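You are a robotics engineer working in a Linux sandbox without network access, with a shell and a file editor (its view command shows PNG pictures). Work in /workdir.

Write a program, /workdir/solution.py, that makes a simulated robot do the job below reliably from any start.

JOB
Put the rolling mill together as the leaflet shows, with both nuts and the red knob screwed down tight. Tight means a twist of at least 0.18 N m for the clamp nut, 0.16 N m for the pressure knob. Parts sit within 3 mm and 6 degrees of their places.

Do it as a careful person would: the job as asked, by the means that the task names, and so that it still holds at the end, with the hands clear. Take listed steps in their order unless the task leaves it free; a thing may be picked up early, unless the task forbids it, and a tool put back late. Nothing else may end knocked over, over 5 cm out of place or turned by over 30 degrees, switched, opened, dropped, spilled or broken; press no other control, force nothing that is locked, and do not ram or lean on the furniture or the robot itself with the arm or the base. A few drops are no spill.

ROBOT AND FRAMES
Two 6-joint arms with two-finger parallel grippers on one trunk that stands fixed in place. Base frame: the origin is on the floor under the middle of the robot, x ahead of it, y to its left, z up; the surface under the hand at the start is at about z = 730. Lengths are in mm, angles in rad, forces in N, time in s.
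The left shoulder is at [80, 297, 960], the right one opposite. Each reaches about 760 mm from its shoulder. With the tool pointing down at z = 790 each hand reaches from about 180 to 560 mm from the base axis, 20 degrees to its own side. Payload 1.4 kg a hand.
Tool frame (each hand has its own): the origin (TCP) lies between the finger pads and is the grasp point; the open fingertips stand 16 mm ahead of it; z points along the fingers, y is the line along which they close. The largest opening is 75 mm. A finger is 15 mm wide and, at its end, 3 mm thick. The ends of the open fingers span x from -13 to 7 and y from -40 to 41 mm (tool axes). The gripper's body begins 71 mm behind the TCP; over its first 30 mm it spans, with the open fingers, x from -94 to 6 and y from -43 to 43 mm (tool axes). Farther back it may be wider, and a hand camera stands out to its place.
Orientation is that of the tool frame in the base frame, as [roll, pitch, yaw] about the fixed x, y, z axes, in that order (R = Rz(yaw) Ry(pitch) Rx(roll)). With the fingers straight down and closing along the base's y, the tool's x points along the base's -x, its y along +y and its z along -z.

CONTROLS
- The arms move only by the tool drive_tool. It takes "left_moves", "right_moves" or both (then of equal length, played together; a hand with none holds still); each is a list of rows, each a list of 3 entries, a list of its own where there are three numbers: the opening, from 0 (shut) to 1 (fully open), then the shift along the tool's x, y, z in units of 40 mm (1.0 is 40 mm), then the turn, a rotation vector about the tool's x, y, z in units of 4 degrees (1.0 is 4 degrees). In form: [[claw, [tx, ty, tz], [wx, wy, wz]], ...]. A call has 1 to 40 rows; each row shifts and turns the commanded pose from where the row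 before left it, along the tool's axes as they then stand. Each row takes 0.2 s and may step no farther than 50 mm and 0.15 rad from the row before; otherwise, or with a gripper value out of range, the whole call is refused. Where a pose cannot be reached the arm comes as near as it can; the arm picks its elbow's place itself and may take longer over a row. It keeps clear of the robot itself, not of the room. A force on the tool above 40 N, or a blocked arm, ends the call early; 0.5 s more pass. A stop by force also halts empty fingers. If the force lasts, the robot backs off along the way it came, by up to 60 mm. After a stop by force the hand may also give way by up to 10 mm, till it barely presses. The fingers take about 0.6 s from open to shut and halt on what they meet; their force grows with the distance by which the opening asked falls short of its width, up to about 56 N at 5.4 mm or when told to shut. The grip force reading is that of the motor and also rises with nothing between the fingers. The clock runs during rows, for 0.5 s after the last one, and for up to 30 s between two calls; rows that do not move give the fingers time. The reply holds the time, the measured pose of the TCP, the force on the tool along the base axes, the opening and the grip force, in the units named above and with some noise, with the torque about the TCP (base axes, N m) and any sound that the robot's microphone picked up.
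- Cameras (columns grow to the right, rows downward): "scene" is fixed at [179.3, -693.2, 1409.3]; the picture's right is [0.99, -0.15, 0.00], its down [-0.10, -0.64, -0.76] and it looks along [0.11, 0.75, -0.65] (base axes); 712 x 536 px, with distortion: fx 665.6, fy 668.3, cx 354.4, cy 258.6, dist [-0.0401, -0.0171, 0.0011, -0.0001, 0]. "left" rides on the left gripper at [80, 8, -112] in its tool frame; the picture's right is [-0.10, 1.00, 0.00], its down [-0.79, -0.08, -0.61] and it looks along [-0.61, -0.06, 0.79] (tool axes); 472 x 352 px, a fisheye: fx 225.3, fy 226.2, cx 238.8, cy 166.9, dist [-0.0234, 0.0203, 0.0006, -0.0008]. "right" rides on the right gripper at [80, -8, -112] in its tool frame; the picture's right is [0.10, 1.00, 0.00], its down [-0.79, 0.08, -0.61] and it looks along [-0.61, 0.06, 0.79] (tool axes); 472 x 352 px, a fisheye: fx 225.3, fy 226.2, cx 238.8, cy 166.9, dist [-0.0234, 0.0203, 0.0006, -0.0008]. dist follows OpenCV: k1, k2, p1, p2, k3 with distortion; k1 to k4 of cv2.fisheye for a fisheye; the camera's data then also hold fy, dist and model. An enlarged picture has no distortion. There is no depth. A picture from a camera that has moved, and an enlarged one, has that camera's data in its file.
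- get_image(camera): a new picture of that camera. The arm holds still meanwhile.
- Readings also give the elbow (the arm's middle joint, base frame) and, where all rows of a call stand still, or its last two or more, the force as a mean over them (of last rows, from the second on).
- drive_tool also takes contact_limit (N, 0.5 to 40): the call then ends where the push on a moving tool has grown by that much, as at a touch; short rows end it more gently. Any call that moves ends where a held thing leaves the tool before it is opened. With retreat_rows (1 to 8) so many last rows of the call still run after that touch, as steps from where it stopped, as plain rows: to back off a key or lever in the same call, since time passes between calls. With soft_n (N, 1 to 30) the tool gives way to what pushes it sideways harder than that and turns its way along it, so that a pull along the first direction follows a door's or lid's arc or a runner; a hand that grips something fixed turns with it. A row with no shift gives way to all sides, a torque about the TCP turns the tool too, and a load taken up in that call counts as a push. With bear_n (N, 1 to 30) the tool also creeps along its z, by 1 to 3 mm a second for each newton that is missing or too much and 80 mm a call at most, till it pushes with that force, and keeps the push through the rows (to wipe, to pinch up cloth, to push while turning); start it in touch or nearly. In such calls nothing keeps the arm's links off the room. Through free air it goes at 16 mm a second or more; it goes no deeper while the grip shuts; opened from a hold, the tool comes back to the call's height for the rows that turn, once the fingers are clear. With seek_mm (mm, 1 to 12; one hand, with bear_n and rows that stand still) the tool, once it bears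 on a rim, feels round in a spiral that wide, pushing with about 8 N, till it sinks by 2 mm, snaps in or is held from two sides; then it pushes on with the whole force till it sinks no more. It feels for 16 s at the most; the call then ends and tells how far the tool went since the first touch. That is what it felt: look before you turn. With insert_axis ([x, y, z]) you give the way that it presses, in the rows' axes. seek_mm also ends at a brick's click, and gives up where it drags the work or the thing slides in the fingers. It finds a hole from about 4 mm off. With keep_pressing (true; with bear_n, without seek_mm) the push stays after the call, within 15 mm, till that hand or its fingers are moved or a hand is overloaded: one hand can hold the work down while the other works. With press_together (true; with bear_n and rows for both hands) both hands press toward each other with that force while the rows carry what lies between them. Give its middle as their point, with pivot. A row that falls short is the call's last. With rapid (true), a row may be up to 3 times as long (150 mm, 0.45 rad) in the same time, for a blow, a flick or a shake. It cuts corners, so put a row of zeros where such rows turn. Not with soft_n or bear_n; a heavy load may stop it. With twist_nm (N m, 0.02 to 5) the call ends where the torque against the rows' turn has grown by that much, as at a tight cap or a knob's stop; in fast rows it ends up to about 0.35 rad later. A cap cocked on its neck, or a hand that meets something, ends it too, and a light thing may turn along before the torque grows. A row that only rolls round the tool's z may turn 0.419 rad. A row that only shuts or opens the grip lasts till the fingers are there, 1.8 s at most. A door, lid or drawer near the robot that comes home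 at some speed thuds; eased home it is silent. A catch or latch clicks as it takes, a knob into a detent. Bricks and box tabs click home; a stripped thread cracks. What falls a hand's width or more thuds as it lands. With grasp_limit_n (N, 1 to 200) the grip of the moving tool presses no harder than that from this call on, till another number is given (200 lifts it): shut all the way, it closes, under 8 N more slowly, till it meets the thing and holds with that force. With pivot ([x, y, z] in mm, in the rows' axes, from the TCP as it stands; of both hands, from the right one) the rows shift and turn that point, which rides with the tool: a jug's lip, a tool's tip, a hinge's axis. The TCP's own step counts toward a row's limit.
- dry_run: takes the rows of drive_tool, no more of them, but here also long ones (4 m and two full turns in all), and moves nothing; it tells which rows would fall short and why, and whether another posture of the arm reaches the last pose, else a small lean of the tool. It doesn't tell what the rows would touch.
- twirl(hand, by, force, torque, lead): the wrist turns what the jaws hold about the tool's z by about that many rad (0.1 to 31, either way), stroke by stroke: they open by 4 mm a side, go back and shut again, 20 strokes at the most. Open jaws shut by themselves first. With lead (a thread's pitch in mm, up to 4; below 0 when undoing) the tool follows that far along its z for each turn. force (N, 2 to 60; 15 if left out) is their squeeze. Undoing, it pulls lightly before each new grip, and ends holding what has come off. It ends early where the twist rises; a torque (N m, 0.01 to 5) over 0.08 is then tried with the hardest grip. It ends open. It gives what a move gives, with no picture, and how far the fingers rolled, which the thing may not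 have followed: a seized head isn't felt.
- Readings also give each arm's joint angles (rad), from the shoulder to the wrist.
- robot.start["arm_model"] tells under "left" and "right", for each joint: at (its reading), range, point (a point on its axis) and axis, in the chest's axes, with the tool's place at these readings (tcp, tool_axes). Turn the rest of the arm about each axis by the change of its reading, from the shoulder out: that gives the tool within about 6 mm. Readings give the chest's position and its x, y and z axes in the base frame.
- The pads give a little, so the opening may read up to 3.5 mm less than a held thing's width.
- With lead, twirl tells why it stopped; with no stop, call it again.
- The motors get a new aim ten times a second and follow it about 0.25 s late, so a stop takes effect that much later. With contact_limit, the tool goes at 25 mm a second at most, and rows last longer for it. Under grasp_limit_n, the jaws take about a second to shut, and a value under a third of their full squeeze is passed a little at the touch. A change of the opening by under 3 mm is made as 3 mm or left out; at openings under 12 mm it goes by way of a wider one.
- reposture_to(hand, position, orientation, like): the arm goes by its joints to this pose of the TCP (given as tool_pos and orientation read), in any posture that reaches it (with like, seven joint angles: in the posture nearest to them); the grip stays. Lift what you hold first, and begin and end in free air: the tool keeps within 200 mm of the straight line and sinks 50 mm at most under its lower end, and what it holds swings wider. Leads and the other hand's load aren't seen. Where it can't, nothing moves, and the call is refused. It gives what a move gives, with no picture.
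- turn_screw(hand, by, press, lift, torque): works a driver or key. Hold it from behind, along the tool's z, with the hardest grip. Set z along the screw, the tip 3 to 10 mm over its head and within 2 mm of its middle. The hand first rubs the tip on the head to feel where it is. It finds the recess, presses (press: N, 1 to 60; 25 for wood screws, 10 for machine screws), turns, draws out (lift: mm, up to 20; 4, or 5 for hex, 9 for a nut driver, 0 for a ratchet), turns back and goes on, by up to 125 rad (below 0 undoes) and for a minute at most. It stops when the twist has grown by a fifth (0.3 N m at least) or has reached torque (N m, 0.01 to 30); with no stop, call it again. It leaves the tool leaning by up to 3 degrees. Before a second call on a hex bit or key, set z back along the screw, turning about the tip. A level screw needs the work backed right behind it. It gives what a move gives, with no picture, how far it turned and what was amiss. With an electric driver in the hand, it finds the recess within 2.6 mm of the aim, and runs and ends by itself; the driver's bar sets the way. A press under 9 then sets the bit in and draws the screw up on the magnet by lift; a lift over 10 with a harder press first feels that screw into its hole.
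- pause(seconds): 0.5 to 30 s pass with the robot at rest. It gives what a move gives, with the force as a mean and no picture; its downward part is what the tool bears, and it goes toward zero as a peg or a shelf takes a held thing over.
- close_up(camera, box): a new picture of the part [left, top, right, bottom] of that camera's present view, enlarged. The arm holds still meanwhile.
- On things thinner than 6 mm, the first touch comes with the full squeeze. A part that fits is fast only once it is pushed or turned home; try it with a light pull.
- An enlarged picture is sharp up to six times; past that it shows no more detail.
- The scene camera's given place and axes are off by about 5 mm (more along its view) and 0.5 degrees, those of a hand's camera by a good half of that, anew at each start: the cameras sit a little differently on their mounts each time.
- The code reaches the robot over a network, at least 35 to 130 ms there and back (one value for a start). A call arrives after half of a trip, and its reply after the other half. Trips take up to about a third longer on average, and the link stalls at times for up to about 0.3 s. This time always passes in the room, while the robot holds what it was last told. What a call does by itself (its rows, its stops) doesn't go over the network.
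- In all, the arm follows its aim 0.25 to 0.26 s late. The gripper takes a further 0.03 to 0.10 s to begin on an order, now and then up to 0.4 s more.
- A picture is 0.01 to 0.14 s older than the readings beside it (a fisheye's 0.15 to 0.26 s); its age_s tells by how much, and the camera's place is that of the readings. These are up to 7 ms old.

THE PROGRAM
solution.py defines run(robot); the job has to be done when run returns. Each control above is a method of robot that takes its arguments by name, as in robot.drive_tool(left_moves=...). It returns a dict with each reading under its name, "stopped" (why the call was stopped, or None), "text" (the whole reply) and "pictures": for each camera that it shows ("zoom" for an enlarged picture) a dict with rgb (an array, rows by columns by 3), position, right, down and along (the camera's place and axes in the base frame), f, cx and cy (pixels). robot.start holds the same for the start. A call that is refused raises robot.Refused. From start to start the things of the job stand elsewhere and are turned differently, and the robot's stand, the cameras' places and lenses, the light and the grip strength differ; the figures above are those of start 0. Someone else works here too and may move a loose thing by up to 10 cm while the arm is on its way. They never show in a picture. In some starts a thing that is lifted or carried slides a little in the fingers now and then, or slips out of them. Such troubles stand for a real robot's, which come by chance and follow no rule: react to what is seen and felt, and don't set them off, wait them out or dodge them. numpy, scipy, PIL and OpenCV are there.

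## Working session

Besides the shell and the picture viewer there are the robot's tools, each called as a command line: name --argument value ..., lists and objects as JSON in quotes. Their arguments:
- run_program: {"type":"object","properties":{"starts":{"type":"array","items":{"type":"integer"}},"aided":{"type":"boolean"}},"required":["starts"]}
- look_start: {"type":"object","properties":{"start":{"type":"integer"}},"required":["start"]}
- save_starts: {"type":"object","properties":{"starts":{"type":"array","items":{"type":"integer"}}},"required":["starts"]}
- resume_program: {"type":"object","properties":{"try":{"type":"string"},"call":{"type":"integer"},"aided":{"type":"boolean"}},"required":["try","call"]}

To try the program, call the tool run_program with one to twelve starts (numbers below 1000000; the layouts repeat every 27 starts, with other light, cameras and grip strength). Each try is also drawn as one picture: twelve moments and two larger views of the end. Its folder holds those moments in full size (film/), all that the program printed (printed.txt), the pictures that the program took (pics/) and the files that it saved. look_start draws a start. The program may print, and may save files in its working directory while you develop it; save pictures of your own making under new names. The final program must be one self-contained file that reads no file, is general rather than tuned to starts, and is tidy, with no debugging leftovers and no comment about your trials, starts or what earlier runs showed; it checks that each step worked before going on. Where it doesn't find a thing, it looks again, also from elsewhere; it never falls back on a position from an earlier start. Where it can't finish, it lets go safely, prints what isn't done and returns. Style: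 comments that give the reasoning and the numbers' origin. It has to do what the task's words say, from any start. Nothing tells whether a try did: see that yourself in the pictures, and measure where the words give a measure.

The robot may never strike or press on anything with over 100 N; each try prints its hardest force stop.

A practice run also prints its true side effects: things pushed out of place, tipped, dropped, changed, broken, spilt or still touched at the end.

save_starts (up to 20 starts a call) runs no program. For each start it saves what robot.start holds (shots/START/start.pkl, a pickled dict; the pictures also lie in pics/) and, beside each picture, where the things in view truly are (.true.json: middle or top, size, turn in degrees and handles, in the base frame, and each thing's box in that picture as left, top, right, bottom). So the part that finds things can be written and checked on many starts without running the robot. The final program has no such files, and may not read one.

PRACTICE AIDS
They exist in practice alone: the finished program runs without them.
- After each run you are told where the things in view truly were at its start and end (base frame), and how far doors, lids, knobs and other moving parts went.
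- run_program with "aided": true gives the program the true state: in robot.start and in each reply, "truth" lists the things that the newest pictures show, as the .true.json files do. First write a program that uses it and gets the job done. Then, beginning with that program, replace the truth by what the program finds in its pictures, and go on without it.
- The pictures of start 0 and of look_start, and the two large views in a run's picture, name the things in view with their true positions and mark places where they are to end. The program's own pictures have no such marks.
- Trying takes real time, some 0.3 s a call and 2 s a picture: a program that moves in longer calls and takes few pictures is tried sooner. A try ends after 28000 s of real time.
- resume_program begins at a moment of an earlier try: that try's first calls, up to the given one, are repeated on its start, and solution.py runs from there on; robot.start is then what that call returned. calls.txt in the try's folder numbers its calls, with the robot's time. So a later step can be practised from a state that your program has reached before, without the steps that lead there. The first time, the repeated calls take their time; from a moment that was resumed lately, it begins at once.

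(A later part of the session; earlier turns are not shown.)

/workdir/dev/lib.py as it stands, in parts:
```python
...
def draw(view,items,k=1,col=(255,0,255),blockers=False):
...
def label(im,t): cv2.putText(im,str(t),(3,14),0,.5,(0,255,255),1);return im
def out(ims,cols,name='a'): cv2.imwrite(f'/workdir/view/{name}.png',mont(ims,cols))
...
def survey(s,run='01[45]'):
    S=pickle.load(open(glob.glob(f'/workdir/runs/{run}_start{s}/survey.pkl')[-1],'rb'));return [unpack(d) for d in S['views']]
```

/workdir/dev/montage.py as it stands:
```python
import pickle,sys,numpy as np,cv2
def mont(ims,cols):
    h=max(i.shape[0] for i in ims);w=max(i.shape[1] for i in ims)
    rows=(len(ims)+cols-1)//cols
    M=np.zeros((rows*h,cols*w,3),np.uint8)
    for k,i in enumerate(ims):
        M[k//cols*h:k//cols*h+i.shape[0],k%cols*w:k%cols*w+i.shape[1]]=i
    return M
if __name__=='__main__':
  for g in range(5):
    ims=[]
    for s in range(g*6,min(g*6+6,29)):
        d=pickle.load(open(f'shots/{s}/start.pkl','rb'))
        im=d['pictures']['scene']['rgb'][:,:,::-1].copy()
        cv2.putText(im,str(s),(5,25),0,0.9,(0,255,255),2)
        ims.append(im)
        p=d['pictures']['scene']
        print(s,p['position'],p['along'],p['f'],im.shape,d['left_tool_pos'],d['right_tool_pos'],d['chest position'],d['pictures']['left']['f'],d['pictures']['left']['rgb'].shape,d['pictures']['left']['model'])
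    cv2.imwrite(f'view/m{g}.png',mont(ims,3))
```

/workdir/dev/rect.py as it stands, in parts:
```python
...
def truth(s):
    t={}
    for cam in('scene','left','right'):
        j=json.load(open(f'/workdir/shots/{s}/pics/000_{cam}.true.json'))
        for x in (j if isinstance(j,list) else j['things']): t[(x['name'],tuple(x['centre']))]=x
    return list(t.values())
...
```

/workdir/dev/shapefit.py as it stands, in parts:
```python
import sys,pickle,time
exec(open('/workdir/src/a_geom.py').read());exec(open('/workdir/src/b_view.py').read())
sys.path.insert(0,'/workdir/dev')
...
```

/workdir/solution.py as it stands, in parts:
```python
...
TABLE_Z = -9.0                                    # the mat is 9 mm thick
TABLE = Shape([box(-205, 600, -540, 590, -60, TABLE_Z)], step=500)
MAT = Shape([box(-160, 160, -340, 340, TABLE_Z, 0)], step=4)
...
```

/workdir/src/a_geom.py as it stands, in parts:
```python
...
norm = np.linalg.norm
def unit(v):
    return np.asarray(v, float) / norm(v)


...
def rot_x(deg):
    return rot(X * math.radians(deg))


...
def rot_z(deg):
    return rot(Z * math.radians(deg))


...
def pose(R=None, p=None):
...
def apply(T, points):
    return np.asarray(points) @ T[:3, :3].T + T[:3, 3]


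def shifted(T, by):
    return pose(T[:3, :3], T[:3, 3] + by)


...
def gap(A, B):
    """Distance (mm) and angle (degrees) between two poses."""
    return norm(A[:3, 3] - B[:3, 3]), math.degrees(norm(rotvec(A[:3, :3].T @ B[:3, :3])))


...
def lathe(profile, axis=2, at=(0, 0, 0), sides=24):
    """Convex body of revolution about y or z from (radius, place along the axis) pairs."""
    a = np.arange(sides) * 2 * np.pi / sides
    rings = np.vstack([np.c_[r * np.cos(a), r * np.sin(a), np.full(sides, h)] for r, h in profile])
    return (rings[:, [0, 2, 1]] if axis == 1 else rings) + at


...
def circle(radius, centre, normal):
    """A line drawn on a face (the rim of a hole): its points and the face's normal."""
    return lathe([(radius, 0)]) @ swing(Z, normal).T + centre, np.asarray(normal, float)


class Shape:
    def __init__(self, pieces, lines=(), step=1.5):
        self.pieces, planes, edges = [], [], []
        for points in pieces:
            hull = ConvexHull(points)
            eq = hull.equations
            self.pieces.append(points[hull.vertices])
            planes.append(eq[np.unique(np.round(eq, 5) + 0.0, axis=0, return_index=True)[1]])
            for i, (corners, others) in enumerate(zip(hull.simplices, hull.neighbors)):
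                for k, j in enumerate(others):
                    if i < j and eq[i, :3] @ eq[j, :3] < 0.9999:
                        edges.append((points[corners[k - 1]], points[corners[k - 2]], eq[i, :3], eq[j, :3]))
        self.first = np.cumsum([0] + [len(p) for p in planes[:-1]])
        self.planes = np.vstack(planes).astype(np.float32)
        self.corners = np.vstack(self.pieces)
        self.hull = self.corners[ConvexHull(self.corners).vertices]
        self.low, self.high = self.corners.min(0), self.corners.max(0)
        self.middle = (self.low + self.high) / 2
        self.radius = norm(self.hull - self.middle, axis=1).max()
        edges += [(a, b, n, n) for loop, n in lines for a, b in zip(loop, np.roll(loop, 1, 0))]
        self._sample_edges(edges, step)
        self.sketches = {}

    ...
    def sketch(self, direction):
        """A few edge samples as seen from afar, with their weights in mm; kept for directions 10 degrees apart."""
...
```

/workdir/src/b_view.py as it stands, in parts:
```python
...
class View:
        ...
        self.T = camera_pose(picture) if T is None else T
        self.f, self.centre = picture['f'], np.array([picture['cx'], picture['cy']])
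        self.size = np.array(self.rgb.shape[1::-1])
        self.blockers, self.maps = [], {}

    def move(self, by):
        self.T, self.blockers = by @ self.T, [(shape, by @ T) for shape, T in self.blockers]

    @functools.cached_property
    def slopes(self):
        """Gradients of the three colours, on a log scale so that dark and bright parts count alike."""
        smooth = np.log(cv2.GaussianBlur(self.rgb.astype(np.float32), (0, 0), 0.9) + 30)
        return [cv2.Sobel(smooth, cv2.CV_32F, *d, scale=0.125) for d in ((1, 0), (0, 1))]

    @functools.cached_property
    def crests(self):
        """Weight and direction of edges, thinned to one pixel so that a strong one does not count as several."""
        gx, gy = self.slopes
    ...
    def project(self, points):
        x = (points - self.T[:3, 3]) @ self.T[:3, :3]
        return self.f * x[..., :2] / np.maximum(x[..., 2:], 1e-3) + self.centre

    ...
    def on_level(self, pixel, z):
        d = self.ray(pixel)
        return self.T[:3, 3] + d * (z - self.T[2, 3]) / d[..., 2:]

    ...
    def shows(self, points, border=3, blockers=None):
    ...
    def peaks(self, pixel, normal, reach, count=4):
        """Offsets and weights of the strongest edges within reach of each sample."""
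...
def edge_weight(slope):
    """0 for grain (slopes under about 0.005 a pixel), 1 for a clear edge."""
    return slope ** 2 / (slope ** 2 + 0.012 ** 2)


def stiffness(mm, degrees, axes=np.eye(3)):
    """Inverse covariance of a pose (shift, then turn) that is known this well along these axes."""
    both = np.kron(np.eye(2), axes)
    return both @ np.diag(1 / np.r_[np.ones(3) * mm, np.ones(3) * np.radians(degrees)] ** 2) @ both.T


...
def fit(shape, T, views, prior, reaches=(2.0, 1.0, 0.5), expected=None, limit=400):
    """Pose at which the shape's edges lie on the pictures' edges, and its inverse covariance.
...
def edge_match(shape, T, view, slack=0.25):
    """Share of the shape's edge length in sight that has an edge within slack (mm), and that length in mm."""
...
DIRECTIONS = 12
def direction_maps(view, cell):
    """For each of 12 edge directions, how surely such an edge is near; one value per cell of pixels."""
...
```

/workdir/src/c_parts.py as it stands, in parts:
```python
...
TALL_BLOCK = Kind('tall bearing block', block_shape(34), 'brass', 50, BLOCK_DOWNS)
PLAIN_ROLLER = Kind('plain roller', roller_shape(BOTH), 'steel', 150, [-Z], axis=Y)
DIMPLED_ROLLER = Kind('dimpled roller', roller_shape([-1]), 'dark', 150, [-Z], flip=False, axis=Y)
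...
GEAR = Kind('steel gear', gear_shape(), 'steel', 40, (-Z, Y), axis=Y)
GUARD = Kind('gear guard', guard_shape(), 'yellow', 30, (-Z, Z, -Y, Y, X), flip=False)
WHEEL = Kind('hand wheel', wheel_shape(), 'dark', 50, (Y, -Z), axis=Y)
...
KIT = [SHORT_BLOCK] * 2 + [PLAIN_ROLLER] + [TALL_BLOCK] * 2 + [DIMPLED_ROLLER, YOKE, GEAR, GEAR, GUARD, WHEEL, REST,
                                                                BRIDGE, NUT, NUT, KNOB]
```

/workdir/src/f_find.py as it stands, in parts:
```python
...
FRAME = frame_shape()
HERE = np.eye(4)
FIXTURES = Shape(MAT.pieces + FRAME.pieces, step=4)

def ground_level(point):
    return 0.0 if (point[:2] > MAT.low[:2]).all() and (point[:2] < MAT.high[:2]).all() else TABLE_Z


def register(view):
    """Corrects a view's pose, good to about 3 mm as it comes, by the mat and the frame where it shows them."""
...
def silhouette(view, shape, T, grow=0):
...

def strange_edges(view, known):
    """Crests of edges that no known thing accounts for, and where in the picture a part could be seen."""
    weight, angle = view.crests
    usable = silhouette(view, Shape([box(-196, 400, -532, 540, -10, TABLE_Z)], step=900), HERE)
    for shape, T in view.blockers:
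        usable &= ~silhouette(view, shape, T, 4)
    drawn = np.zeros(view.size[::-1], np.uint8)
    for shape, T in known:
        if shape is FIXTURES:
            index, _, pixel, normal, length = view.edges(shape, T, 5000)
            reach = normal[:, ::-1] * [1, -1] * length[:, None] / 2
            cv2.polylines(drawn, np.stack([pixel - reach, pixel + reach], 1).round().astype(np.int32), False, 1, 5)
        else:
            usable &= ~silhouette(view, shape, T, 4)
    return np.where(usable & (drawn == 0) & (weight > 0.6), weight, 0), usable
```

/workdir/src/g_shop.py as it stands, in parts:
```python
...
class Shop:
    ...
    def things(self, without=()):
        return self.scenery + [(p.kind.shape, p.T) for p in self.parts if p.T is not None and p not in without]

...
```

View /workdir/view/a.png

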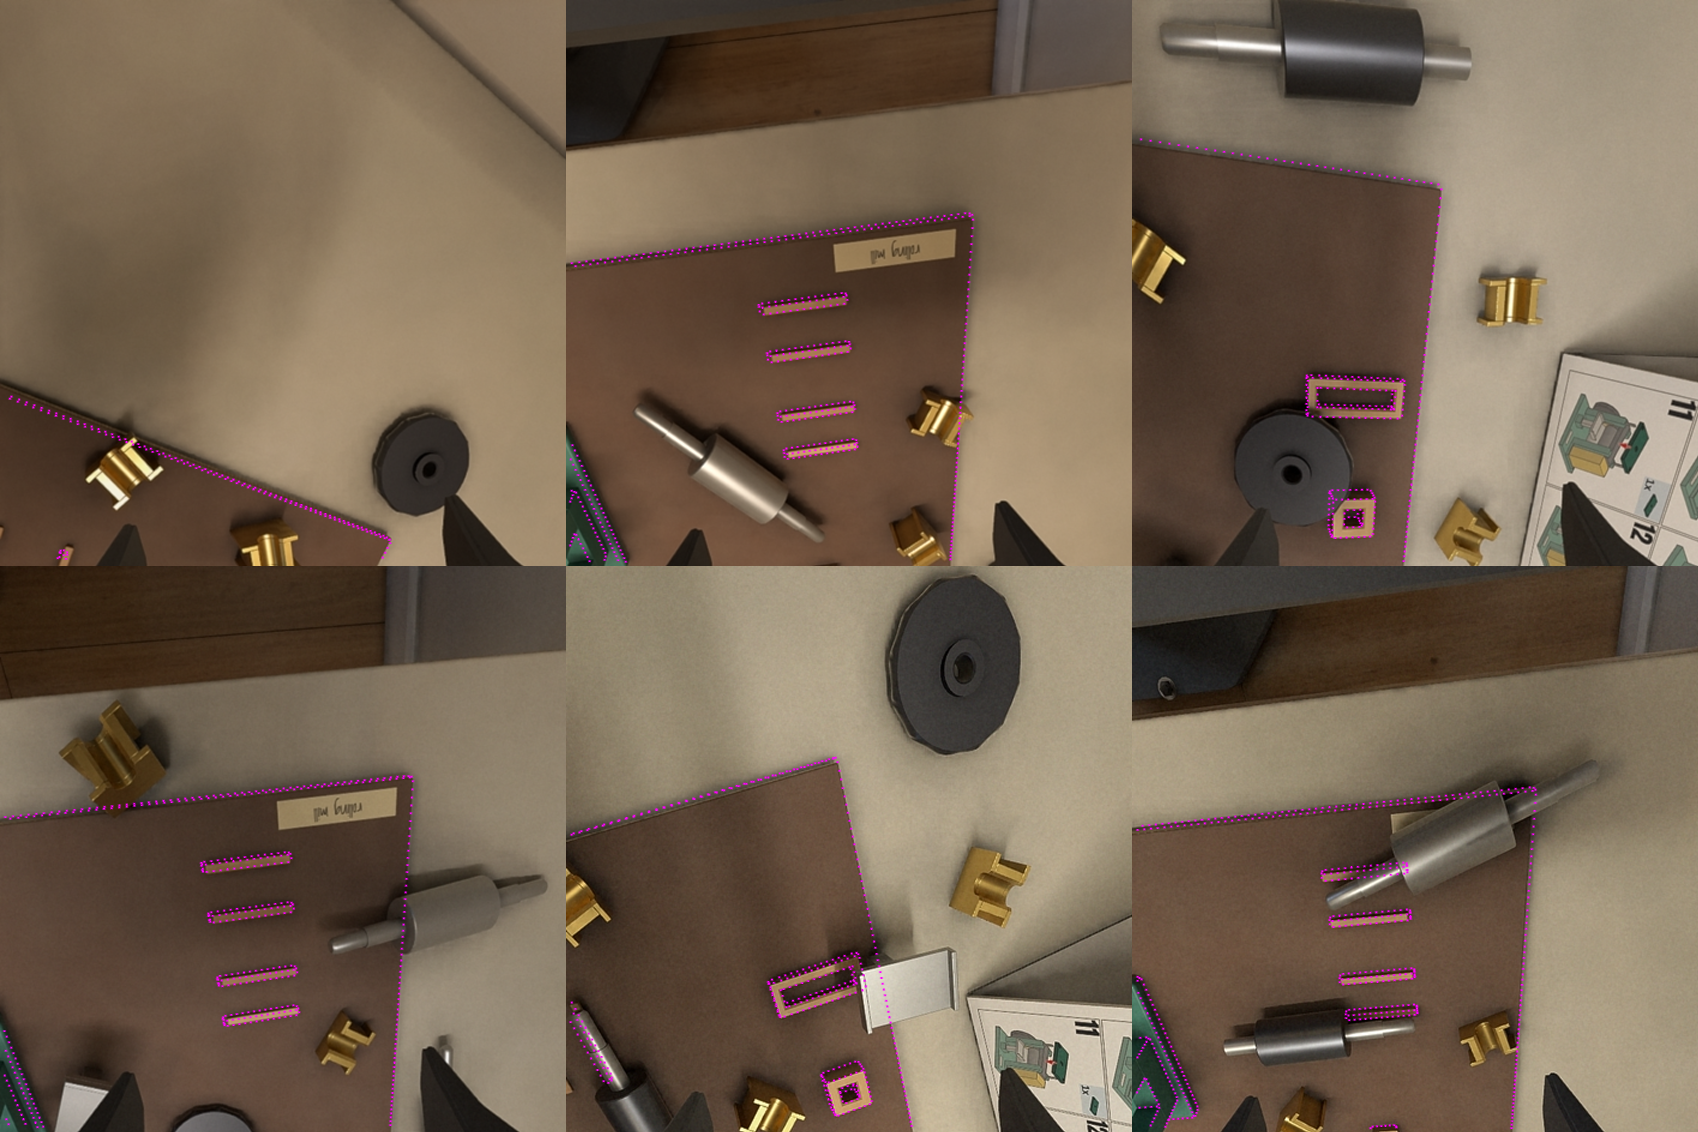

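```bash
cd /workdir && python - <<'E'
s=open('src/f_find.py').read()
s=s[:s.index('def strange_edges')]+'''def pixel_grid(view):
    return np.stack(np.meshgrid(*(np.arange(n) for n in view.size)), -1)


def colours(rgb):
    """Which pixels have which colour.  The limits are ratios, wide enough for the cameras' colour casts."""
    red, green, blue = np.moveaxis(np.log(rgb + np.float32(8)), -1, 0)
    warm, yellow = red - green, green - blue
    found = dict(red=warm > 0.62, yellow=(yellow > 0.45) & (warm <= 0.62), green=(warm < -0.14) & (yellow > -0.16),
                 blue=(warm < -0.14) & (yellow < -0.25))
    found['grey'] = ~np.any(list(found.values()), 0)
    return found


def strange_edges(view, known):
    """Crests of edges that no known thing accounts for, and where in the picture a part could be seen."""
    x, y, _ = np.moveaxis(view.on_level(pixel_grid(view), TABLE_Z), -1, 0)
    usable = (x > TABLE.low[0] + 10) & (x < 400) & (y > TABLE.low[1] + 10) & (y < TABLE.high[1] - 40)
    for shape, T in view.blockers + known:
        usable &= ~silhouette(view, shape, T, 4)
    _, _, pixel, normal, length = view.edges(FIXTURES, HERE, 5000)
    half = normal[:, ::-1] * [1, -1] * length[:, None] / 2
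    drawn = np.zeros(view.size[::-1], np.uint8)
    cv2.polylines(drawn, np.stack([pixel - half, pixel + half], 1).round().astype(np.int32), False, 1, 5)
    # Shadows have soft edges; those of things are steeper than 0.025 a pixel.
    return usable & (drawn == 0) & (view.crests[0] > edge_weight(0.025)), usable


def likely_places(views, known, spacing=18):
    """For each colour, places on the table with strange edges beside that colour, the densest first."""
    grid = np.stack(np.meshgrid(np.arange(-200, 400, 4.0), np.arange(-540, 560, 4.0), [8], indexing='ij'), -1)[:, :, 0]
    totals, count = {colour: 0 for colour in ('red', 'yellow', 'green', 'grey')}, 0
    for view in views:
        edges, usable = strange_edges(view, known)
        scale = view.scale(view.on_level(view.size / 2, 0))
        pixel = view.project(grid).astype(np.float32)
        seen = cv2.remap(usable.astype(np.float32), pixel, None, cv2.INTER_NEAREST)
        count = count + seen
        tinted = colours(cv2.blur(view.rgb, (3, 3)))
        near = {colour: cv2.dilate(mask.astype(np.uint8), np.ones((5, 5))) > 0 for colour, mask in tinted.items()}
        near['grey'] = ~(near['red'] | near['yellow'] | near['green'] | near['blue'])
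        for colour in totals:
            density = scale * cv2.GaussianBlur((edges & near[colour]).astype(np.float32), (0, 0), 8 * scale)
            totals[colour] = totals[colour] + seen * cv2.remap(density, pixel, None, cv2.INTER_LINEAR)
    places = {}
    for colour, total in totals.items():
        density, places[colour] = total / np.maximum(count, 1), []
        # One straight edge gives 0.05 mm of edge for each square millimetre.
        while density.max() > 0.04:
            places[colour].append(grid[np.unravel_index(density.argmax(), density.shape)])
            density[norm(grid - places[colour][-1], axis=2) < spacing] = 0
    return places


def best_lies(kind, place, view, reach, lies=None, count=3):
    """Tries every way of lying within reach (mm) of a place: the best poses, with the edge length each explains."""
    eye, scale = view.T[:3, 3], view.scale(place)
    cell = max(2, round(1.6 * scale))
    if cell not in view.maps:
        view.maps[cell] = direction_maps(view, cell)
    n = math.ceil(reach * scale / cell)
    pad = n + math.ceil(1.5 * kind.shape.radius * scale / cell) + 2
    middle = view.project(place)
    corner = np.round(middle / cell).astype(int) - pad
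    cut = np.array([[1, 0, -corner[0]], [0, 1, -corner[1]]], float)
    # What lies outside the picture counts as an even chance.
    maps = np.array([cv2.warpAffine(m, cut, (2 * pad + 1,) * 2, borderValue=CHANCE) for m in view.maps[cell]])
    windows = np.lib.stride_tricks.sliding_window_view(maps, (2 * n + 1, 2 * n + 1), (1, 2))
    results = []
    for lie in kind.lies if lies is None else lies:
        T = shifted(lie, [*(place - lie[:3, :3] @ kind.shape.middle)[:2], ground_level(place)])
        points, length = kind.shape.sketch(unit(eye - T[:3, 3]) @ T[:3, :3])
        pixel, ahead = np.split(view.project(apply(T, points)), 2)
        way = ahead - pixel
        k = np.round(np.arctan2(way[:, 0], -way[:, 1]) * DIRECTIONS / np.pi).astype(int) % DIRECTIONS
        u, v = np.clip(np.round(pixel / cell).astype(int) - corner - n, 0, 2 * (pad - n)).T
        score = windows[k, v, u].mean(0)
        i, j = np.unravel_index(score.argmax(), score.shape)
        results.append(((score[i, j] - CHANCE) * length, T, (np.array([j, i]) - n) * cell))
    best = []
    for gain, T, step in sorted(results, key=lambda r: -r[0])[:count]:
        centre = apply(T, kind.shape.middle)
        best.append((gain, shifted(T, view.on_level(view.project(centre) + step, centre[2]) - centre)))
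    return best


def coverage(view, shape, T):
    """Share of a shape that a view shows."""
    return view.shows(apply(T, shape.skin[::len(shape.skin) // 30])).mean()


def colour_share(kind, T, view):
    """Share of the part's pixels that have its colour."""
    mask = silhouette(view, kind.shape, T)
    for shape, place in view.blockers:
        mask &= ~silhouette(view, shape, place)
    return colours(view.rgb[mask])[kind.colour].mean() if mask.any() else 0.0


def judge(kind, T, views):
    """Fits a guess to views that may each be 2 mm off: the pose, its match, and the edge length it explains."""
    T = fit(kind.shape, T, views, stiffness(8, 15), (4, 2.5, 1.5), limit=120)[0]
    rows = []
    for view in views:
        own = fit(kind.shape, T, [view], stiffness(1.5, 0.5), (2, 1), limit=120)[0]
        rows.append(edge_match(kind.shape, own, view, 0.5))
    match, length = np.array(rows).T
    return T, np.average(match, weights=length + 1e-6), np.mean((match - CHANCE) * length)


def search(views, kinds, known):
    """Poses of loose parts of these kinds (one listed as often as it is wanted) among known things."""
    places, guesses = likely_places(views, known), []
    for kind in dict.fromkeys(kinds):
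        reach, tried, rough = 10 + 0.4 * kind.shape.radius, [], []
        for place in places[kind.colour]:
            if all(norm(place - other) > 0.8 * reach for other in tried):
                tried.append(place)
                ring = lathe([(kind.shape.radius, 10)], at=place, sides=12)
                ranked = sorted(views, key=lambda v: norm(v.project(place) - v.size / 2) / 2000 - v.shows(ring).mean())
                for view in ranked[:2]:
                    if view.shows(place[None])[0]:
                        rough += best_lies(kind, place, view, reach)
        taken = []
        for gain, T in sorted(rough, key=lambda r: -r[0]):
            if len(taken) < 8 + 6 * kinds.count(kind) and all(max(kind.gap(T, t)[0] / 6, kind.gap(T, t)[1] / 25) > 1 for t in taken):
                taken.append(T)
                shares = np.array([coverage(view, kind.shape, T) for view in views])
                good = [views[k] for k in np.argsort(-shares)[:3] if shares[k] > max(0.3, 0.6 * shares.max())]
                if good:
                    T, match, gain = judge(kind, T, good)
                    guesses.append((gain, match, colour_share(kind, T, good[0]), kind, T))
    found, wanted = [], list(kinds)
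    for gain, match, share, kind, T in sorted(guesses, key=lambda g: -g[0]):
        skin = apply(T, kind.shape.skin)
        free = all(overlap(kind, T, other, place) < 0.3 for other, place, *_ in found)
        if kind in wanted and match > 0.55 and share > 0.15 and free:
            wanted.remove(kind)
            found.append((kind, T, gain, match, share))
    search.guesses = guesses
    return found


def overlap(a, A, b, B):
    """How much of the smaller of two parts the other covers, seen from above."""
    outlines = [cv2.convexHull(apply(T, kind.shape.hull)[:, :2].astype(np.float32)) for kind, T in ((a, A), (b, B))]
    return cv2.intersectConvexConvex(*outlines)[0] / min(map(cv2.contourArea, outlines))
'''
s=s.replace("FIXTURES = Shape(MAT.pieces + FRAME.pieces, step=4)","FIXTURES = Shape(MAT.pieces + FRAME.pieces, MAT.lines + FRAME.lines, step=4)\n# The share of a wrongly placed outline that finds some edge all the same.\nCHANCE = 0.45")
open('src/f_find.py','w').write(s)
s=open('src/a_geom.py').read()
s=s.replace("        self.pieces, planes, edges = [], [], []","        self.pieces, self.lines, planes, edges = [], list(lines), [], []")
open('src/a_geom.py','w').write(s)
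s=open('src/c_parts.py').read()
s=s.replace("'brass'","'yellow'").replace("'steel',","'grey',").replace("'dark',","'grey',")
open('src/c_parts.py','w').write(s)
E
cd dev && cat > det.py <<'E'
from lib import *
from rect import truth
def tr(s):
    t=truth(s);F=np.array([x for x in t if x['name']=='bridge plate'][0]['centre'])+[35,247,-13]
    return [(x['name'],np.array(x['centre'])-F,x['tilt'],x['yaw']) for x in t]
if __name__=='__main__':
 for s in map(int,sys.argv[1:]):
    V=survey(s);t=time.time()
    for v in V: register(v)
    found=search(V,KIT,[]);T_=tr(s)
    print('start',s,len(found),'%.0fs'%(time.time()-t),{k:len(p) for k,p in likely_places(V,[]).items()})
    for kind,T,gain,match,share in found:
        c=apply(T,kind.shape.middle);d,x=min(((norm(x[1]-c),x) for x in T_ if x[0]==kind.name),key=lambda a:a[0],default=(999,(0,0,0)))
        tilt=np.degrees(np.arccos(T[2,2]))
        if d>4 or (kind.axis is not Y and abs(tilt-x[2])>8) or match<.65: print(f'  {kind.name:20s} d {d:.1f} tilt {tilt:.0f}/{x[2]} gain {gain:.0f} m {match:.2f} c {share:.2f}',c)
    for x in T_:
        if not any(k.name==x[0] and norm(apply(T,k.shape.middle)-x[1])<8 for k,T,*_ in found):
            print('  MISSED',x,[(round(g[0]),round(g[1],2),round(g[2],2)) for g in search.guesses if g[3].name==x[0] and norm(apply(g[4],g[3].shape.middle)-x[1])<8])
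    pickle.dump([(k.name,T) for k,T,*_ in found],open(f'/workdir/dev/found{s}.pkl','wb'))
    out([draw(v,[(k.shape,T) for k,T,*_ in found],.66,blockers=True) for v in V],6,f'det{s}')
E
export OMP_NUM_THREADS=1 OPENBLAS_NUM_THREADS=1; python det.py 9 3 > o1.txt 2>&1 & python det.py 0 17 > o2.txt 2>&1; wait; cat o1.txt o2.txt
```

```text
start 9 12 29s {'red': 8, 'yellow': 62, 'green': 43, 'grey': 268}
  hand wheel           d 4.4 tilt 87/90 gain 129 m 0.66 c 1.00 [150.4  381.75  -0.87]
  pressure yoke        d 19.4 tilt 6/0 gain 112 m 0.67 c 1.00 [-126.6  -290.65   -6.21]
  dimpled roller       d 0.8 tilt 1/0 gain 85 m 0.64 c 1.00 [-124.69  -33.79   17.4 ]
  steel gear           d 1.2 tilt 7/0 gain 79 m 0.59 c 1.00 [-154.35 -178.58   18.04]
  pressure knob        d 3.7 tilt 74/72 gain 64 m 0.62 c 0.34 [ 117.22 -379.52    1.04]
  short bearing block  d 0.9 tilt 177/0 gain 47 m 0.65 c 0.45 [ -94.23 -141.59    9.78]
  tall bearing block   d 2.7 tilt 1/0 gain 45 m 0.55 c 0.56 [ 55.65 290.    17.86]
  clamp nut            d 265.6 tilt 87/3 gain 28 m 0.64 c 1.00 [ 329.45 -233.2     4.31]
  MISSED ('short bearing block', array([-41., 305.,   9.]), 0, -27.0) [(14, np.float64(0.48), np.float64(0.83)), (15, np.float64(0.48), np.float64(0.78)), (-28, np.float64(0.36), np.float64(0.75)), (-56, np.float64(0.32), np.float64(0.62)), (-37, np.float64(0.33), np.float64(0.74))]
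  MISSED ('plain roller', array([-19., 162.,  17.]), 0, 40.0) [(46, np.float64(0.53), np.float64(1.0)), (22, np.float64(0.49), np.float64(1.0))]
  MISSED ('pressure yoke', array([-129., -292.,   13.]), 0, 94.0) [(-4, np.float64(0.44), np.float64(1.0)), (-21, np.float64(0.41), np.float64(1.0))]
  MISSED ('bridge plate', array([ -35., -247.,   13.]), 0, -90.0) [(120, np.float64(0.65), np.float64(0.05)), (69, np.float64(0.57), np.float64(0.05))]
  MISSED ('steel gear', array([ 74., -74.,  17.]), 0, -1.0) [(24, np.float64(0.5), np.float64(1.0)), (-47, np.float64(0.35), np.float64(1.0))]
  MISSED ('clamp nut', array([  76., -154.,    8.]), 3, 110.0) [(11, np.float64(0.5), np.float64(0.99)), (-27, np.float64(0.35), np.float64(1.0))]
start 3 10 27s {'red': 10, 'yellow': 52, 'green': 61, 'grey': 271}
  hand wheel           d 0.9 tilt 95/100 gain 118 m 0.63 c 1.00 [ 74.57 170.48  12.63]
  dimpled roller       d 3.4 tilt 6/0 gain 101 m 0.65 c 1.00 [ 90.86 370.32   7.75]
  tall bearing block   d 10.8 tilt 1/25 gain 56 m 0.58 c 0.76 [-184.77  155.87    8.37]
  feed rest            d 4.6 tilt 2/0 gain 43 m 0.57 c 1.00 [-5.74 99.46 33.7 ]
  short bearing block  d 5.4 tilt 177/0 gain 23 m 0.55 c 0.70 [203.72 273.88   4.47]
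  MISSED ('short bearing block', array([  2., 279.,   9.]), 0, -124.0) [(33, np.float64(0.52), np.float64(0.89)), (-22, np.float64(0.38), np.float64(0.62))]
  MISSED ('tall bearing block', array([-176.,  161.,   12.]), 25, 29.0) [(-3, np.float64(0.44), np.float64(0.93)), (-37, np.float64(0.36), np.float64(0.7))]
  MISSED ('plain roller', array([-80., 343.,  13.]), 11, -87.0) [(38, np.float64(0.52), np.float64(1.0)), (7, np.float64(0.46), np.float64(1.0)), (-18, np.float64(0.42), np.float64(1.0))]
  MISSED ('steel gear', array([81., 29., 17.]), 0, 21.0) [(43, np.float64(0.53), np.float64(0.76))]
  MISSED ('steel gear', array([-123., -103.,   17.]), 0, 13.0) [(15, np.float64(0.47), np.float64(1.0)), (7, np.float64(0.46), np.float64(1.0))]
  MISSED ('clamp nut', array([-163., -228.,    2.]), 53, 83.0) []
  MISSED ('pressure knob', array([ 166., -304.,    9.]), 90, -27.0) [(-26, np.float64(0.39), np.float64(0.45))]
start 0 7 32s {'red': 6, 'yellow': 55, 'green': 41, 'grey': 327}
  tall bearing block   d 5.3 tilt 88/90 gain 79 m 0.66 c 0.87 [120.   352.4    2.73]
  clamp nut            d 303.1 tilt 86/0 gain 31 m 0.61 c 0.98 [343.47 188.44   2.67]
  MISSED ('short bearing block', array([-22., 351.,   0.]), 0, 74.0) [(-22, np.float64(0.4), np.float64(0.81)), (-35, np.float64(0.34), np.float64(0.73))]
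  MISSED ('short bearing block', array([-138.,   40.,    9.]), 0, -77.0) [(37, np.float64(0.53), np.float64(0.47))]
  MISSED ('plain roller', array([-108.,  223.,   17.]), 0, -90.0) [(53, np.float64(0.54), np.float64(0.99))]
  MISSED ('dimpled roller', array([-40., 212.,  17.]), 0, -90.0) [(37, np.float64(0.53), np.float64(1.0))]
  MISSED ('bridge plate', array([ -35., -247.,   13.]), 0, -90.0) [(163, np.float64(0.76), np.float64(0.12))]
  MISSED ('steel gear', array([  14., -383.,    8.]), 0, 123.0) [(-19, np.float64(0.42), np.float64(1.0))]
  MISSED ('steel gear', array([-171., -162.,    8.]), 0, -145.0) [(-15, np.float64(0.42), np.float64(0.98))]
  MISSED ('hand wheel', array([158., 226.,  10.]), 79, -180.0) [(-28, np.float64(0.41), np.float64(1.0)), (-72, np.float64(0.34), np.float64(1.0))]
  MISSED ('clamp nut', array([-120., -346.,    7.]), 0, 87.0) [(-17, np.float64(0.39), np.float64(1.0)), (-18, np.float64(0.38), np.float64(1.0))]
  MISSED ('pressure knob', array([   1., -156.,   13.]), 73, -77.0) [(5, np.float64(0.46), np.float64(0.8))]
start 17 9 29s {'red': 7, 'yellow': 63, 'green': 48, 'grey': 271}
  pressure yoke        d 4.7 tilt 0/6 gain 105 m 0.64 c 1.00 [-135.92 -322.83   12.86]
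  dimpled roller       d 166.0 tilt 3/0 gain 95 m 0.66 c 1.00 [-145.3   287.96   20.25]
  hand wheel           d 1.7 tilt 90/90 gain 82 m 0.56 c 1.00 [226.41 346.21  -0.39]
  feed rest            d 9.6 tilt 1/0 gain 71 m 0.63 c 1.00 [156.11 209.83  22.52]
  pressure knob        d 2.0 tilt 85/84 gain 61 m 0.60 c 0.43 [ 167.6  -184.44    5.19]
  clamp nut            d 161.7 tilt 84/0 gain 37 m 0.70 c 1.00 [ 328.63 -233.08    3.04]
  tall bearing block   d 440.5 tilt 94/0 gain 31 m 0.55 c 0.26 [ 318.7  -206.46    8.19]
  MISSED ('short bearing block', array([ -2., 299.,   9.]), 0, 19.0) [(32, np.float64(0.52), np.float64(0.46))]
  MISSED ('short bearing block', array([140., -99.,   9.]), 0, 6.0) [(44, np.float64(0.55), np.float64(0.61)), (28, np.float64(0.53), np.float64(0.62))]
  MISSED ('tall bearing block', array([230., 239.,   8.]), 0, 147.0) [(14, np.float64(0.48), np.float64(0.85)), (41, np.float64(0.55), np.float64(0.93)), (-51, np.float64(0.32), np.float64(0.8)), (-35, np.float64(0.35), np.float64(0.8))]
  MISSED ('tall bearing block', array([ 56., 147.,  17.]), 0, -133.0) [(39, np.float64(0.54), np.float64(0.85)), (-2, np.float64(0.44), np.float64(0.72))]
  MISSED ('plain roller', array([-139.,  276.,   17.]), 0, 110.0) [(70, np.float64(0.6), np.float64(1.0)), (89, np.float64(0.63), np.float64(1.0))]
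  MISSED ('dimpled roller', array([-21., 178.,  17.]), 0, 92.0) [(46, np.float64(0.54), np.float64(0.99))]
  MISSED ('bridge plate', array([ -35., -247.,   13.]), 0, -90.0) [(125, np.float64(0.66), np.float64(0.03))]
  MISSED ('steel gear', array([-149., -136.,   17.]), 0, 48.0) [(32, np.float64(0.51), np.float64(1.0)), (48, np.float64(0.53), np.float64(1.0))]
  MISSED ('steel gear', array([170., -13.,   8.]), 0, 173.0) [(-1, np.float64(0.45), np.float64(1.0))]
  MISSED ('feed rest', array([153., 213.,  31.]), 0, -4.0) [(39, np.float64(0.55), np.float64(0.99)), (64, np.float64(0.61), np.float64(1.0))]
  MISSED ('clamp nut', array([ 174., -280.,   -2.]), 0, 67.0) [(31, np.float64(0.62), np.float64(1.0)), (0, np.float64(0.45), np.float64(1.0))]
```

```bash
cd /workdir/dev && cat > t.py <<'E'
from lib import *
ims=[]
for s,k in((9,14),(3,5),(17,15),(0,11),(0,14),(8,4)):
    v=survey(s)[k];register(v)
    L=np.log(cv2.GaussianBlur(v.rgb.astype(np.float32),(0,0),1.0)+4);u,w=L[...,0]-L[...,1],L[...,1]-L[...,2]
    on=silhouette(v,MAT,HERE)
    u0=np.median((u-.16*on));w0=np.median(w-.05*on)
    im=np.stack([128-500*(w-w0),128+0*u,128+500*(u-u0)],-1).clip(0,255).astype(np.uint8)
    ims+=[v.rgb[:,:,::-1],im]
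out(ims,4)
E
OMP_NUM_THREADS=1 python t.py
```

```text
(no output)
```

View /workdir/view/a.png

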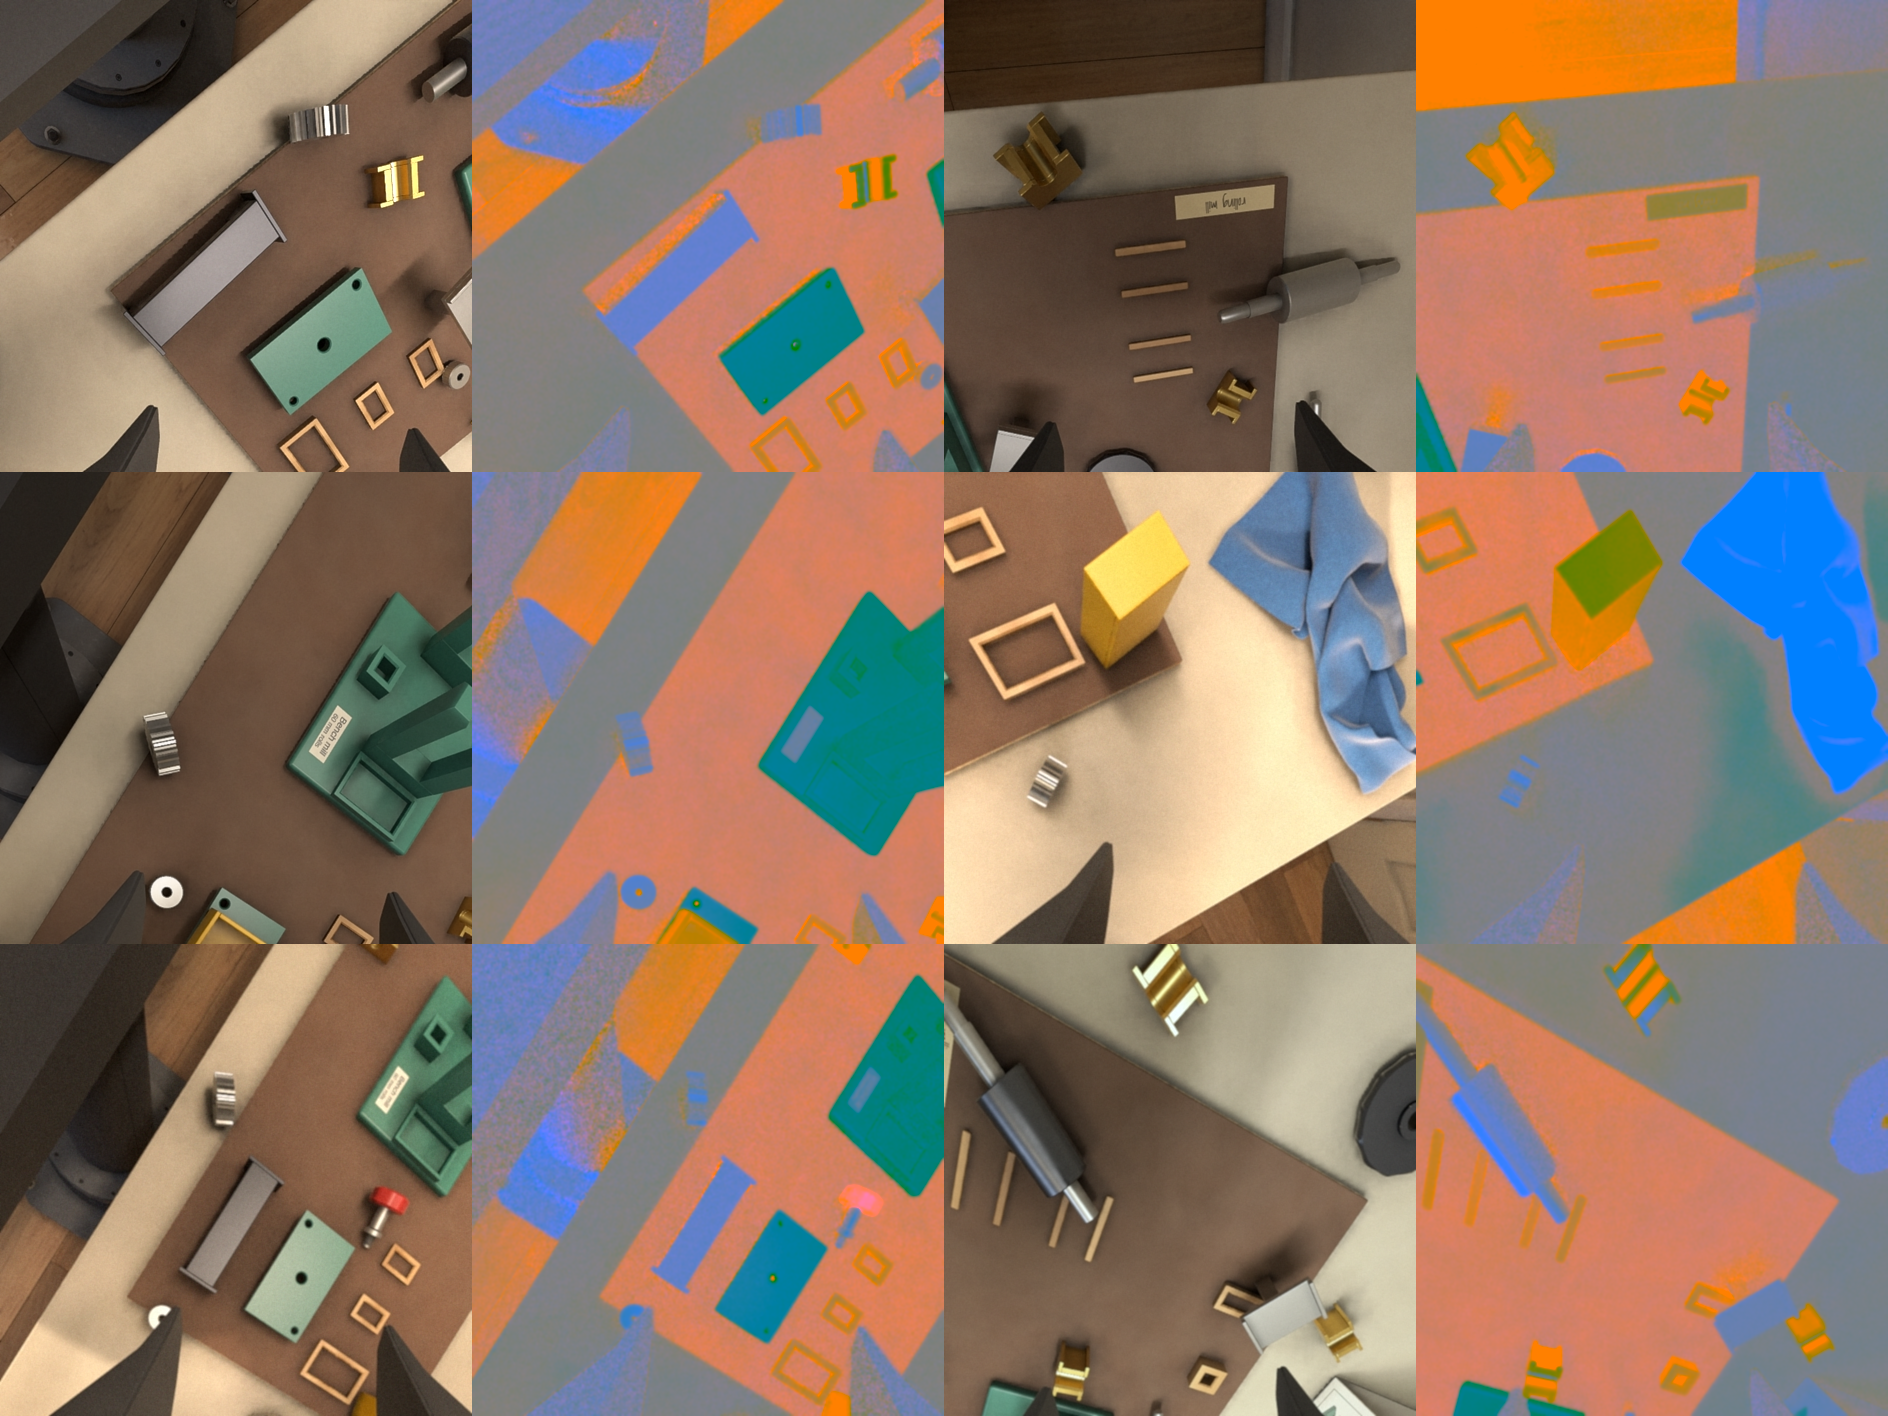

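```bash
cd /workdir/dev && cat > t.py <<'E'
from lib import *
from det import tr
K={k.name:k for k in KIT}
def likes(shape,T,v,k=3,slack=.5):
    index,outline,pixel,normal,length=v.edges(shape,T,2000);sg=max(.9,slack*v.scale(T[:3,3]))
    place,w=v.peaks(pixel,normal,2*sg);like=(w*np.exp(-.5*(place/sg)**2)).max(1)
    c=v.project(apply(T,shape.middle));r=max(32,shape.radius*v.scale(T[:3,3])*1.1);k=130/r
    M=np.array([[k,0,130-k*c[0]],[0,k,130-k*c[1]]]);im=cv2.warpAffine(v.rgb[:,:,::-1],M,(260,260),flags=cv2.INTER_CUBIC)
    for p,l in zip(pixel@M[:,:2].T+M[:,2],like): cv2.circle(im,tuple((p*16).astype(int).tolist()),14,(0,255,0) if l>.5 else (255,0,255),-1,cv2.LINE_AA,4)
    return im
if __name__=='__main__':
  s=9;V=survey(s);ims=[]
  for v in V: register(v)
  for n,c,tilt,yaw in tr(s):
    if n.split()[-1] not in('yoke','roller','gear','nut','wheel') and n[0]!='s' or len(ims)>=21: continue
    k=K[n];R=rot_z(yaw+90)@(rot_x(90) if tilt>60 else np.eye(3));T=pose(R,c-R@k.shape.middle)
    sh=np.array([coverage(v,k.shape,T) for v in V]);good=[V[i] for i in np.argsort(-sh)[:3] if sh[i]>.6]
    T,m,g=judge(k,T,good)
    for v in good[:3 if n[0]=='p' else 2]:
        own=fit(k.shape,T,[v],stiffness(1.5,.5),(2,1))[0];ims.append(label(likes(k.shape,own,v),'%.2f %.2f'%(edge_match(k.shape,own,v,.5)[0],norm(own[:3,3]-T[:3,3]))))
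  out(ims,7)
E
OMP_NUM_THREADS=1 python t.py
```

```text
(no output)
```

View /workdir/view/a.png

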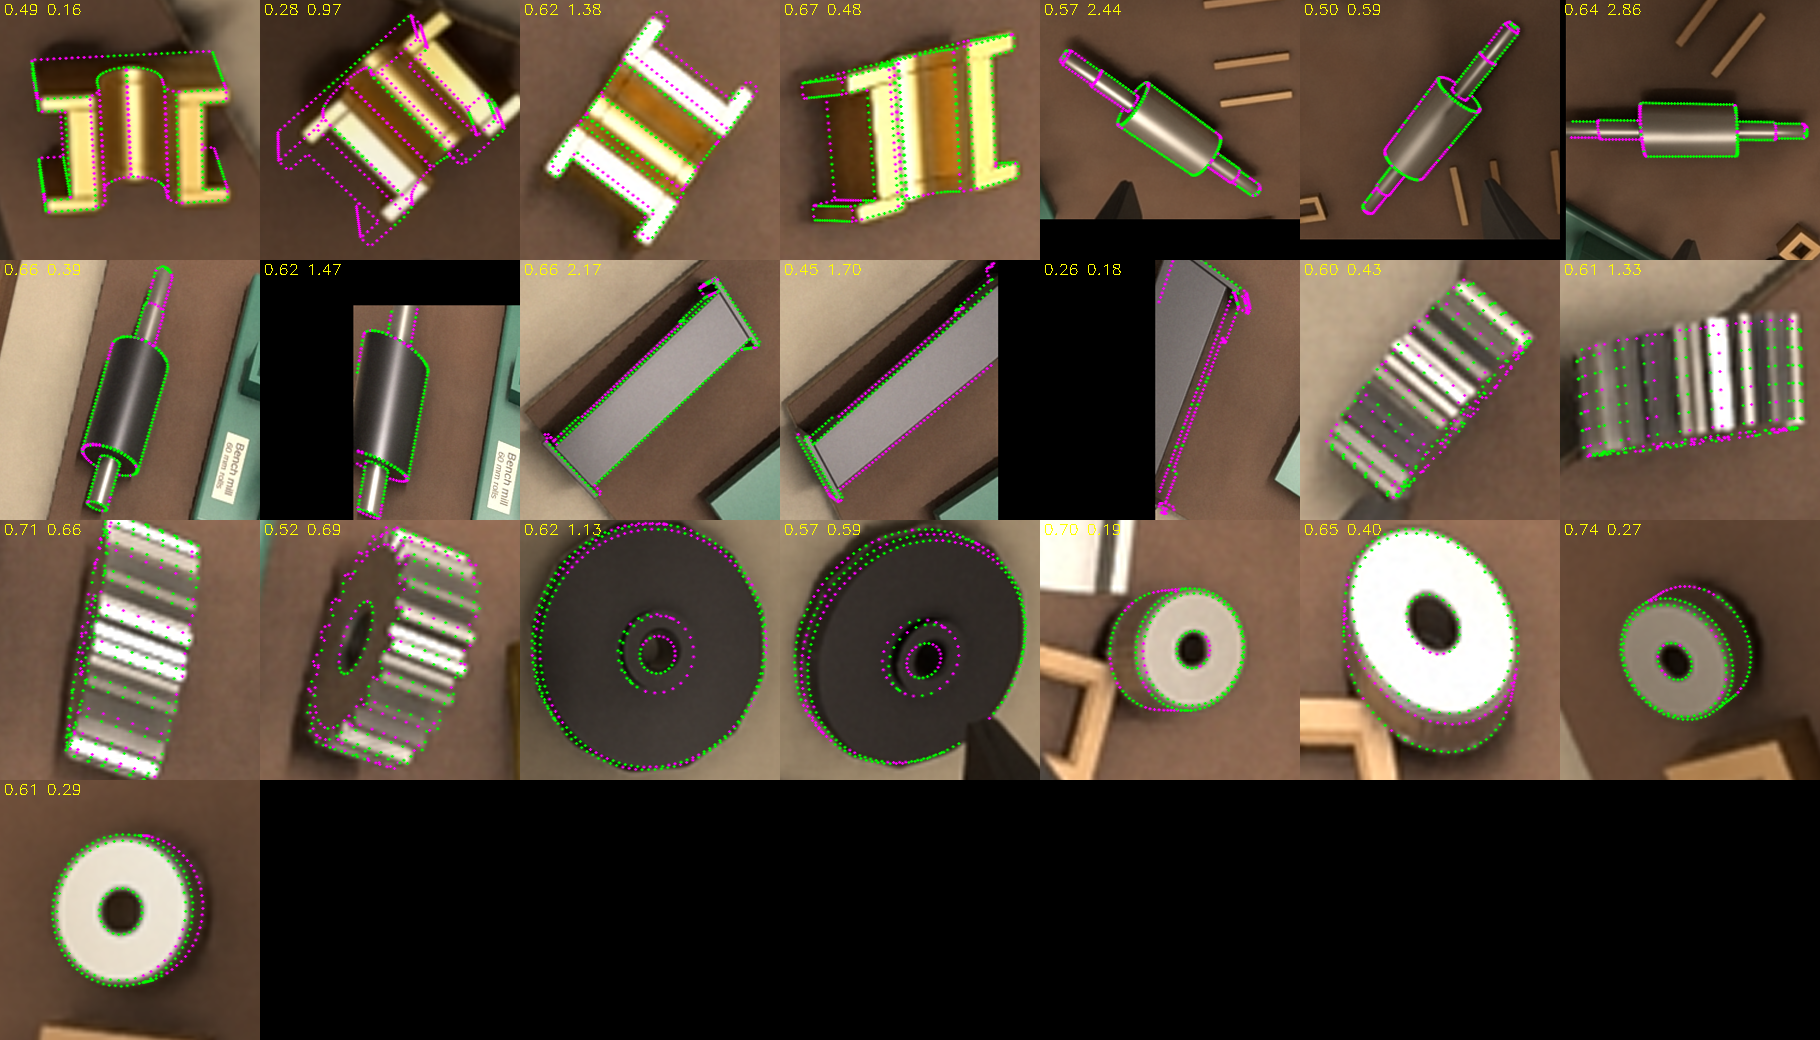

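```bash
cd /workdir && python - <<'E'
s=open('/workdir/src/b_view.py').read()
old=s[s.index('        """Gradients of the three colours, on a log'):s.index('    @functools.cached_property\n    def crests')]
s=s.replace(old,'''        """Gradients of the three colours, as shares of the brightness nearby so that dark parts count too."""
        smooth = cv2.GaussianBlur(self.rgb.astype(np.float32), (0, 0), 0.9)
        level = cv2.GaussianBlur(smooth, (0, 0), 4) + 30
        return [cv2.Sobel(smooth, cv2.CV_32F, *d, scale=0.125) / level for d in ((1, 0), (0, 1))]

''')
open('/workdir/src/b_view.py','w').write(s)
E
cd dev && cat > t2.py <<'E'
from lib import *
def strangeness(view,known):
    x,y,_=np.moveaxis(view.on_level(pixel_grid(view),TABLE_Z),-1,0)
    usable=(x>TABLE.low[0]+8)&(x<400)&(y>TABLE.low[1]+8)&(y<TABLE.high[1]-40)
    for shape,T in view.blockers+known: usable&=~silhouette(view,shape,T,4)
    L=np.log(cv2.GaussianBlur(view.rgb.astype(np.float32),(0,0),1.2)+8);tint=L[...,:2]-L[...,1:]
    on=silhouette(view,MAT,HERE)
    tint=tint-on[...,None]*np.float32([.16,.05]);tint-=np.median(tint[usable],0)
    gx,gy=view.slopes;steep=np.sqrt(cv2.blur((gx**2+gy**2).mean(2),(3,3)))
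    odd=np.hypot(tint[...,0],.7*tint[...,1])
    smooth=(steep<.016)&(odd<.11)
    n,lab,st,_=cv2.connectedComponentsWithStats(smooth.astype(np.uint8),connectivity=4)
    s=view.scale(view.on_level(view.size/2,0))
    ground=(st[:,4]>(42*s)**2)[lab]&smooth
    ground=(cv2.dilate(ground.astype(np.uint8),np.ones((5,5)))>0)&(odd<.11)
    E=np.where(ground,-1,np.where(odd>.11,1,.5))
    for p in FIXTURES.pieces[1:]: pass
    return E*usable
ims=[]
for s,k in((9,14),(3,5),(17,15),(0,11),(0,14),(8,4)):
    v=survey(s)[k];register(v)
    ims+=[v.rgb[:,:,::-1],np.repeat((128+127*strangeness(v,[])).astype(np.uint8)[...,None],3,2)]
out([cv2.resize(i,None,fx=.8,fy=.8,interpolation=cv2.INTER_AREA) for i in ims],4)
E
OMP_NUM_THREADS=1 python t2.py
```

```text
(no output)
```

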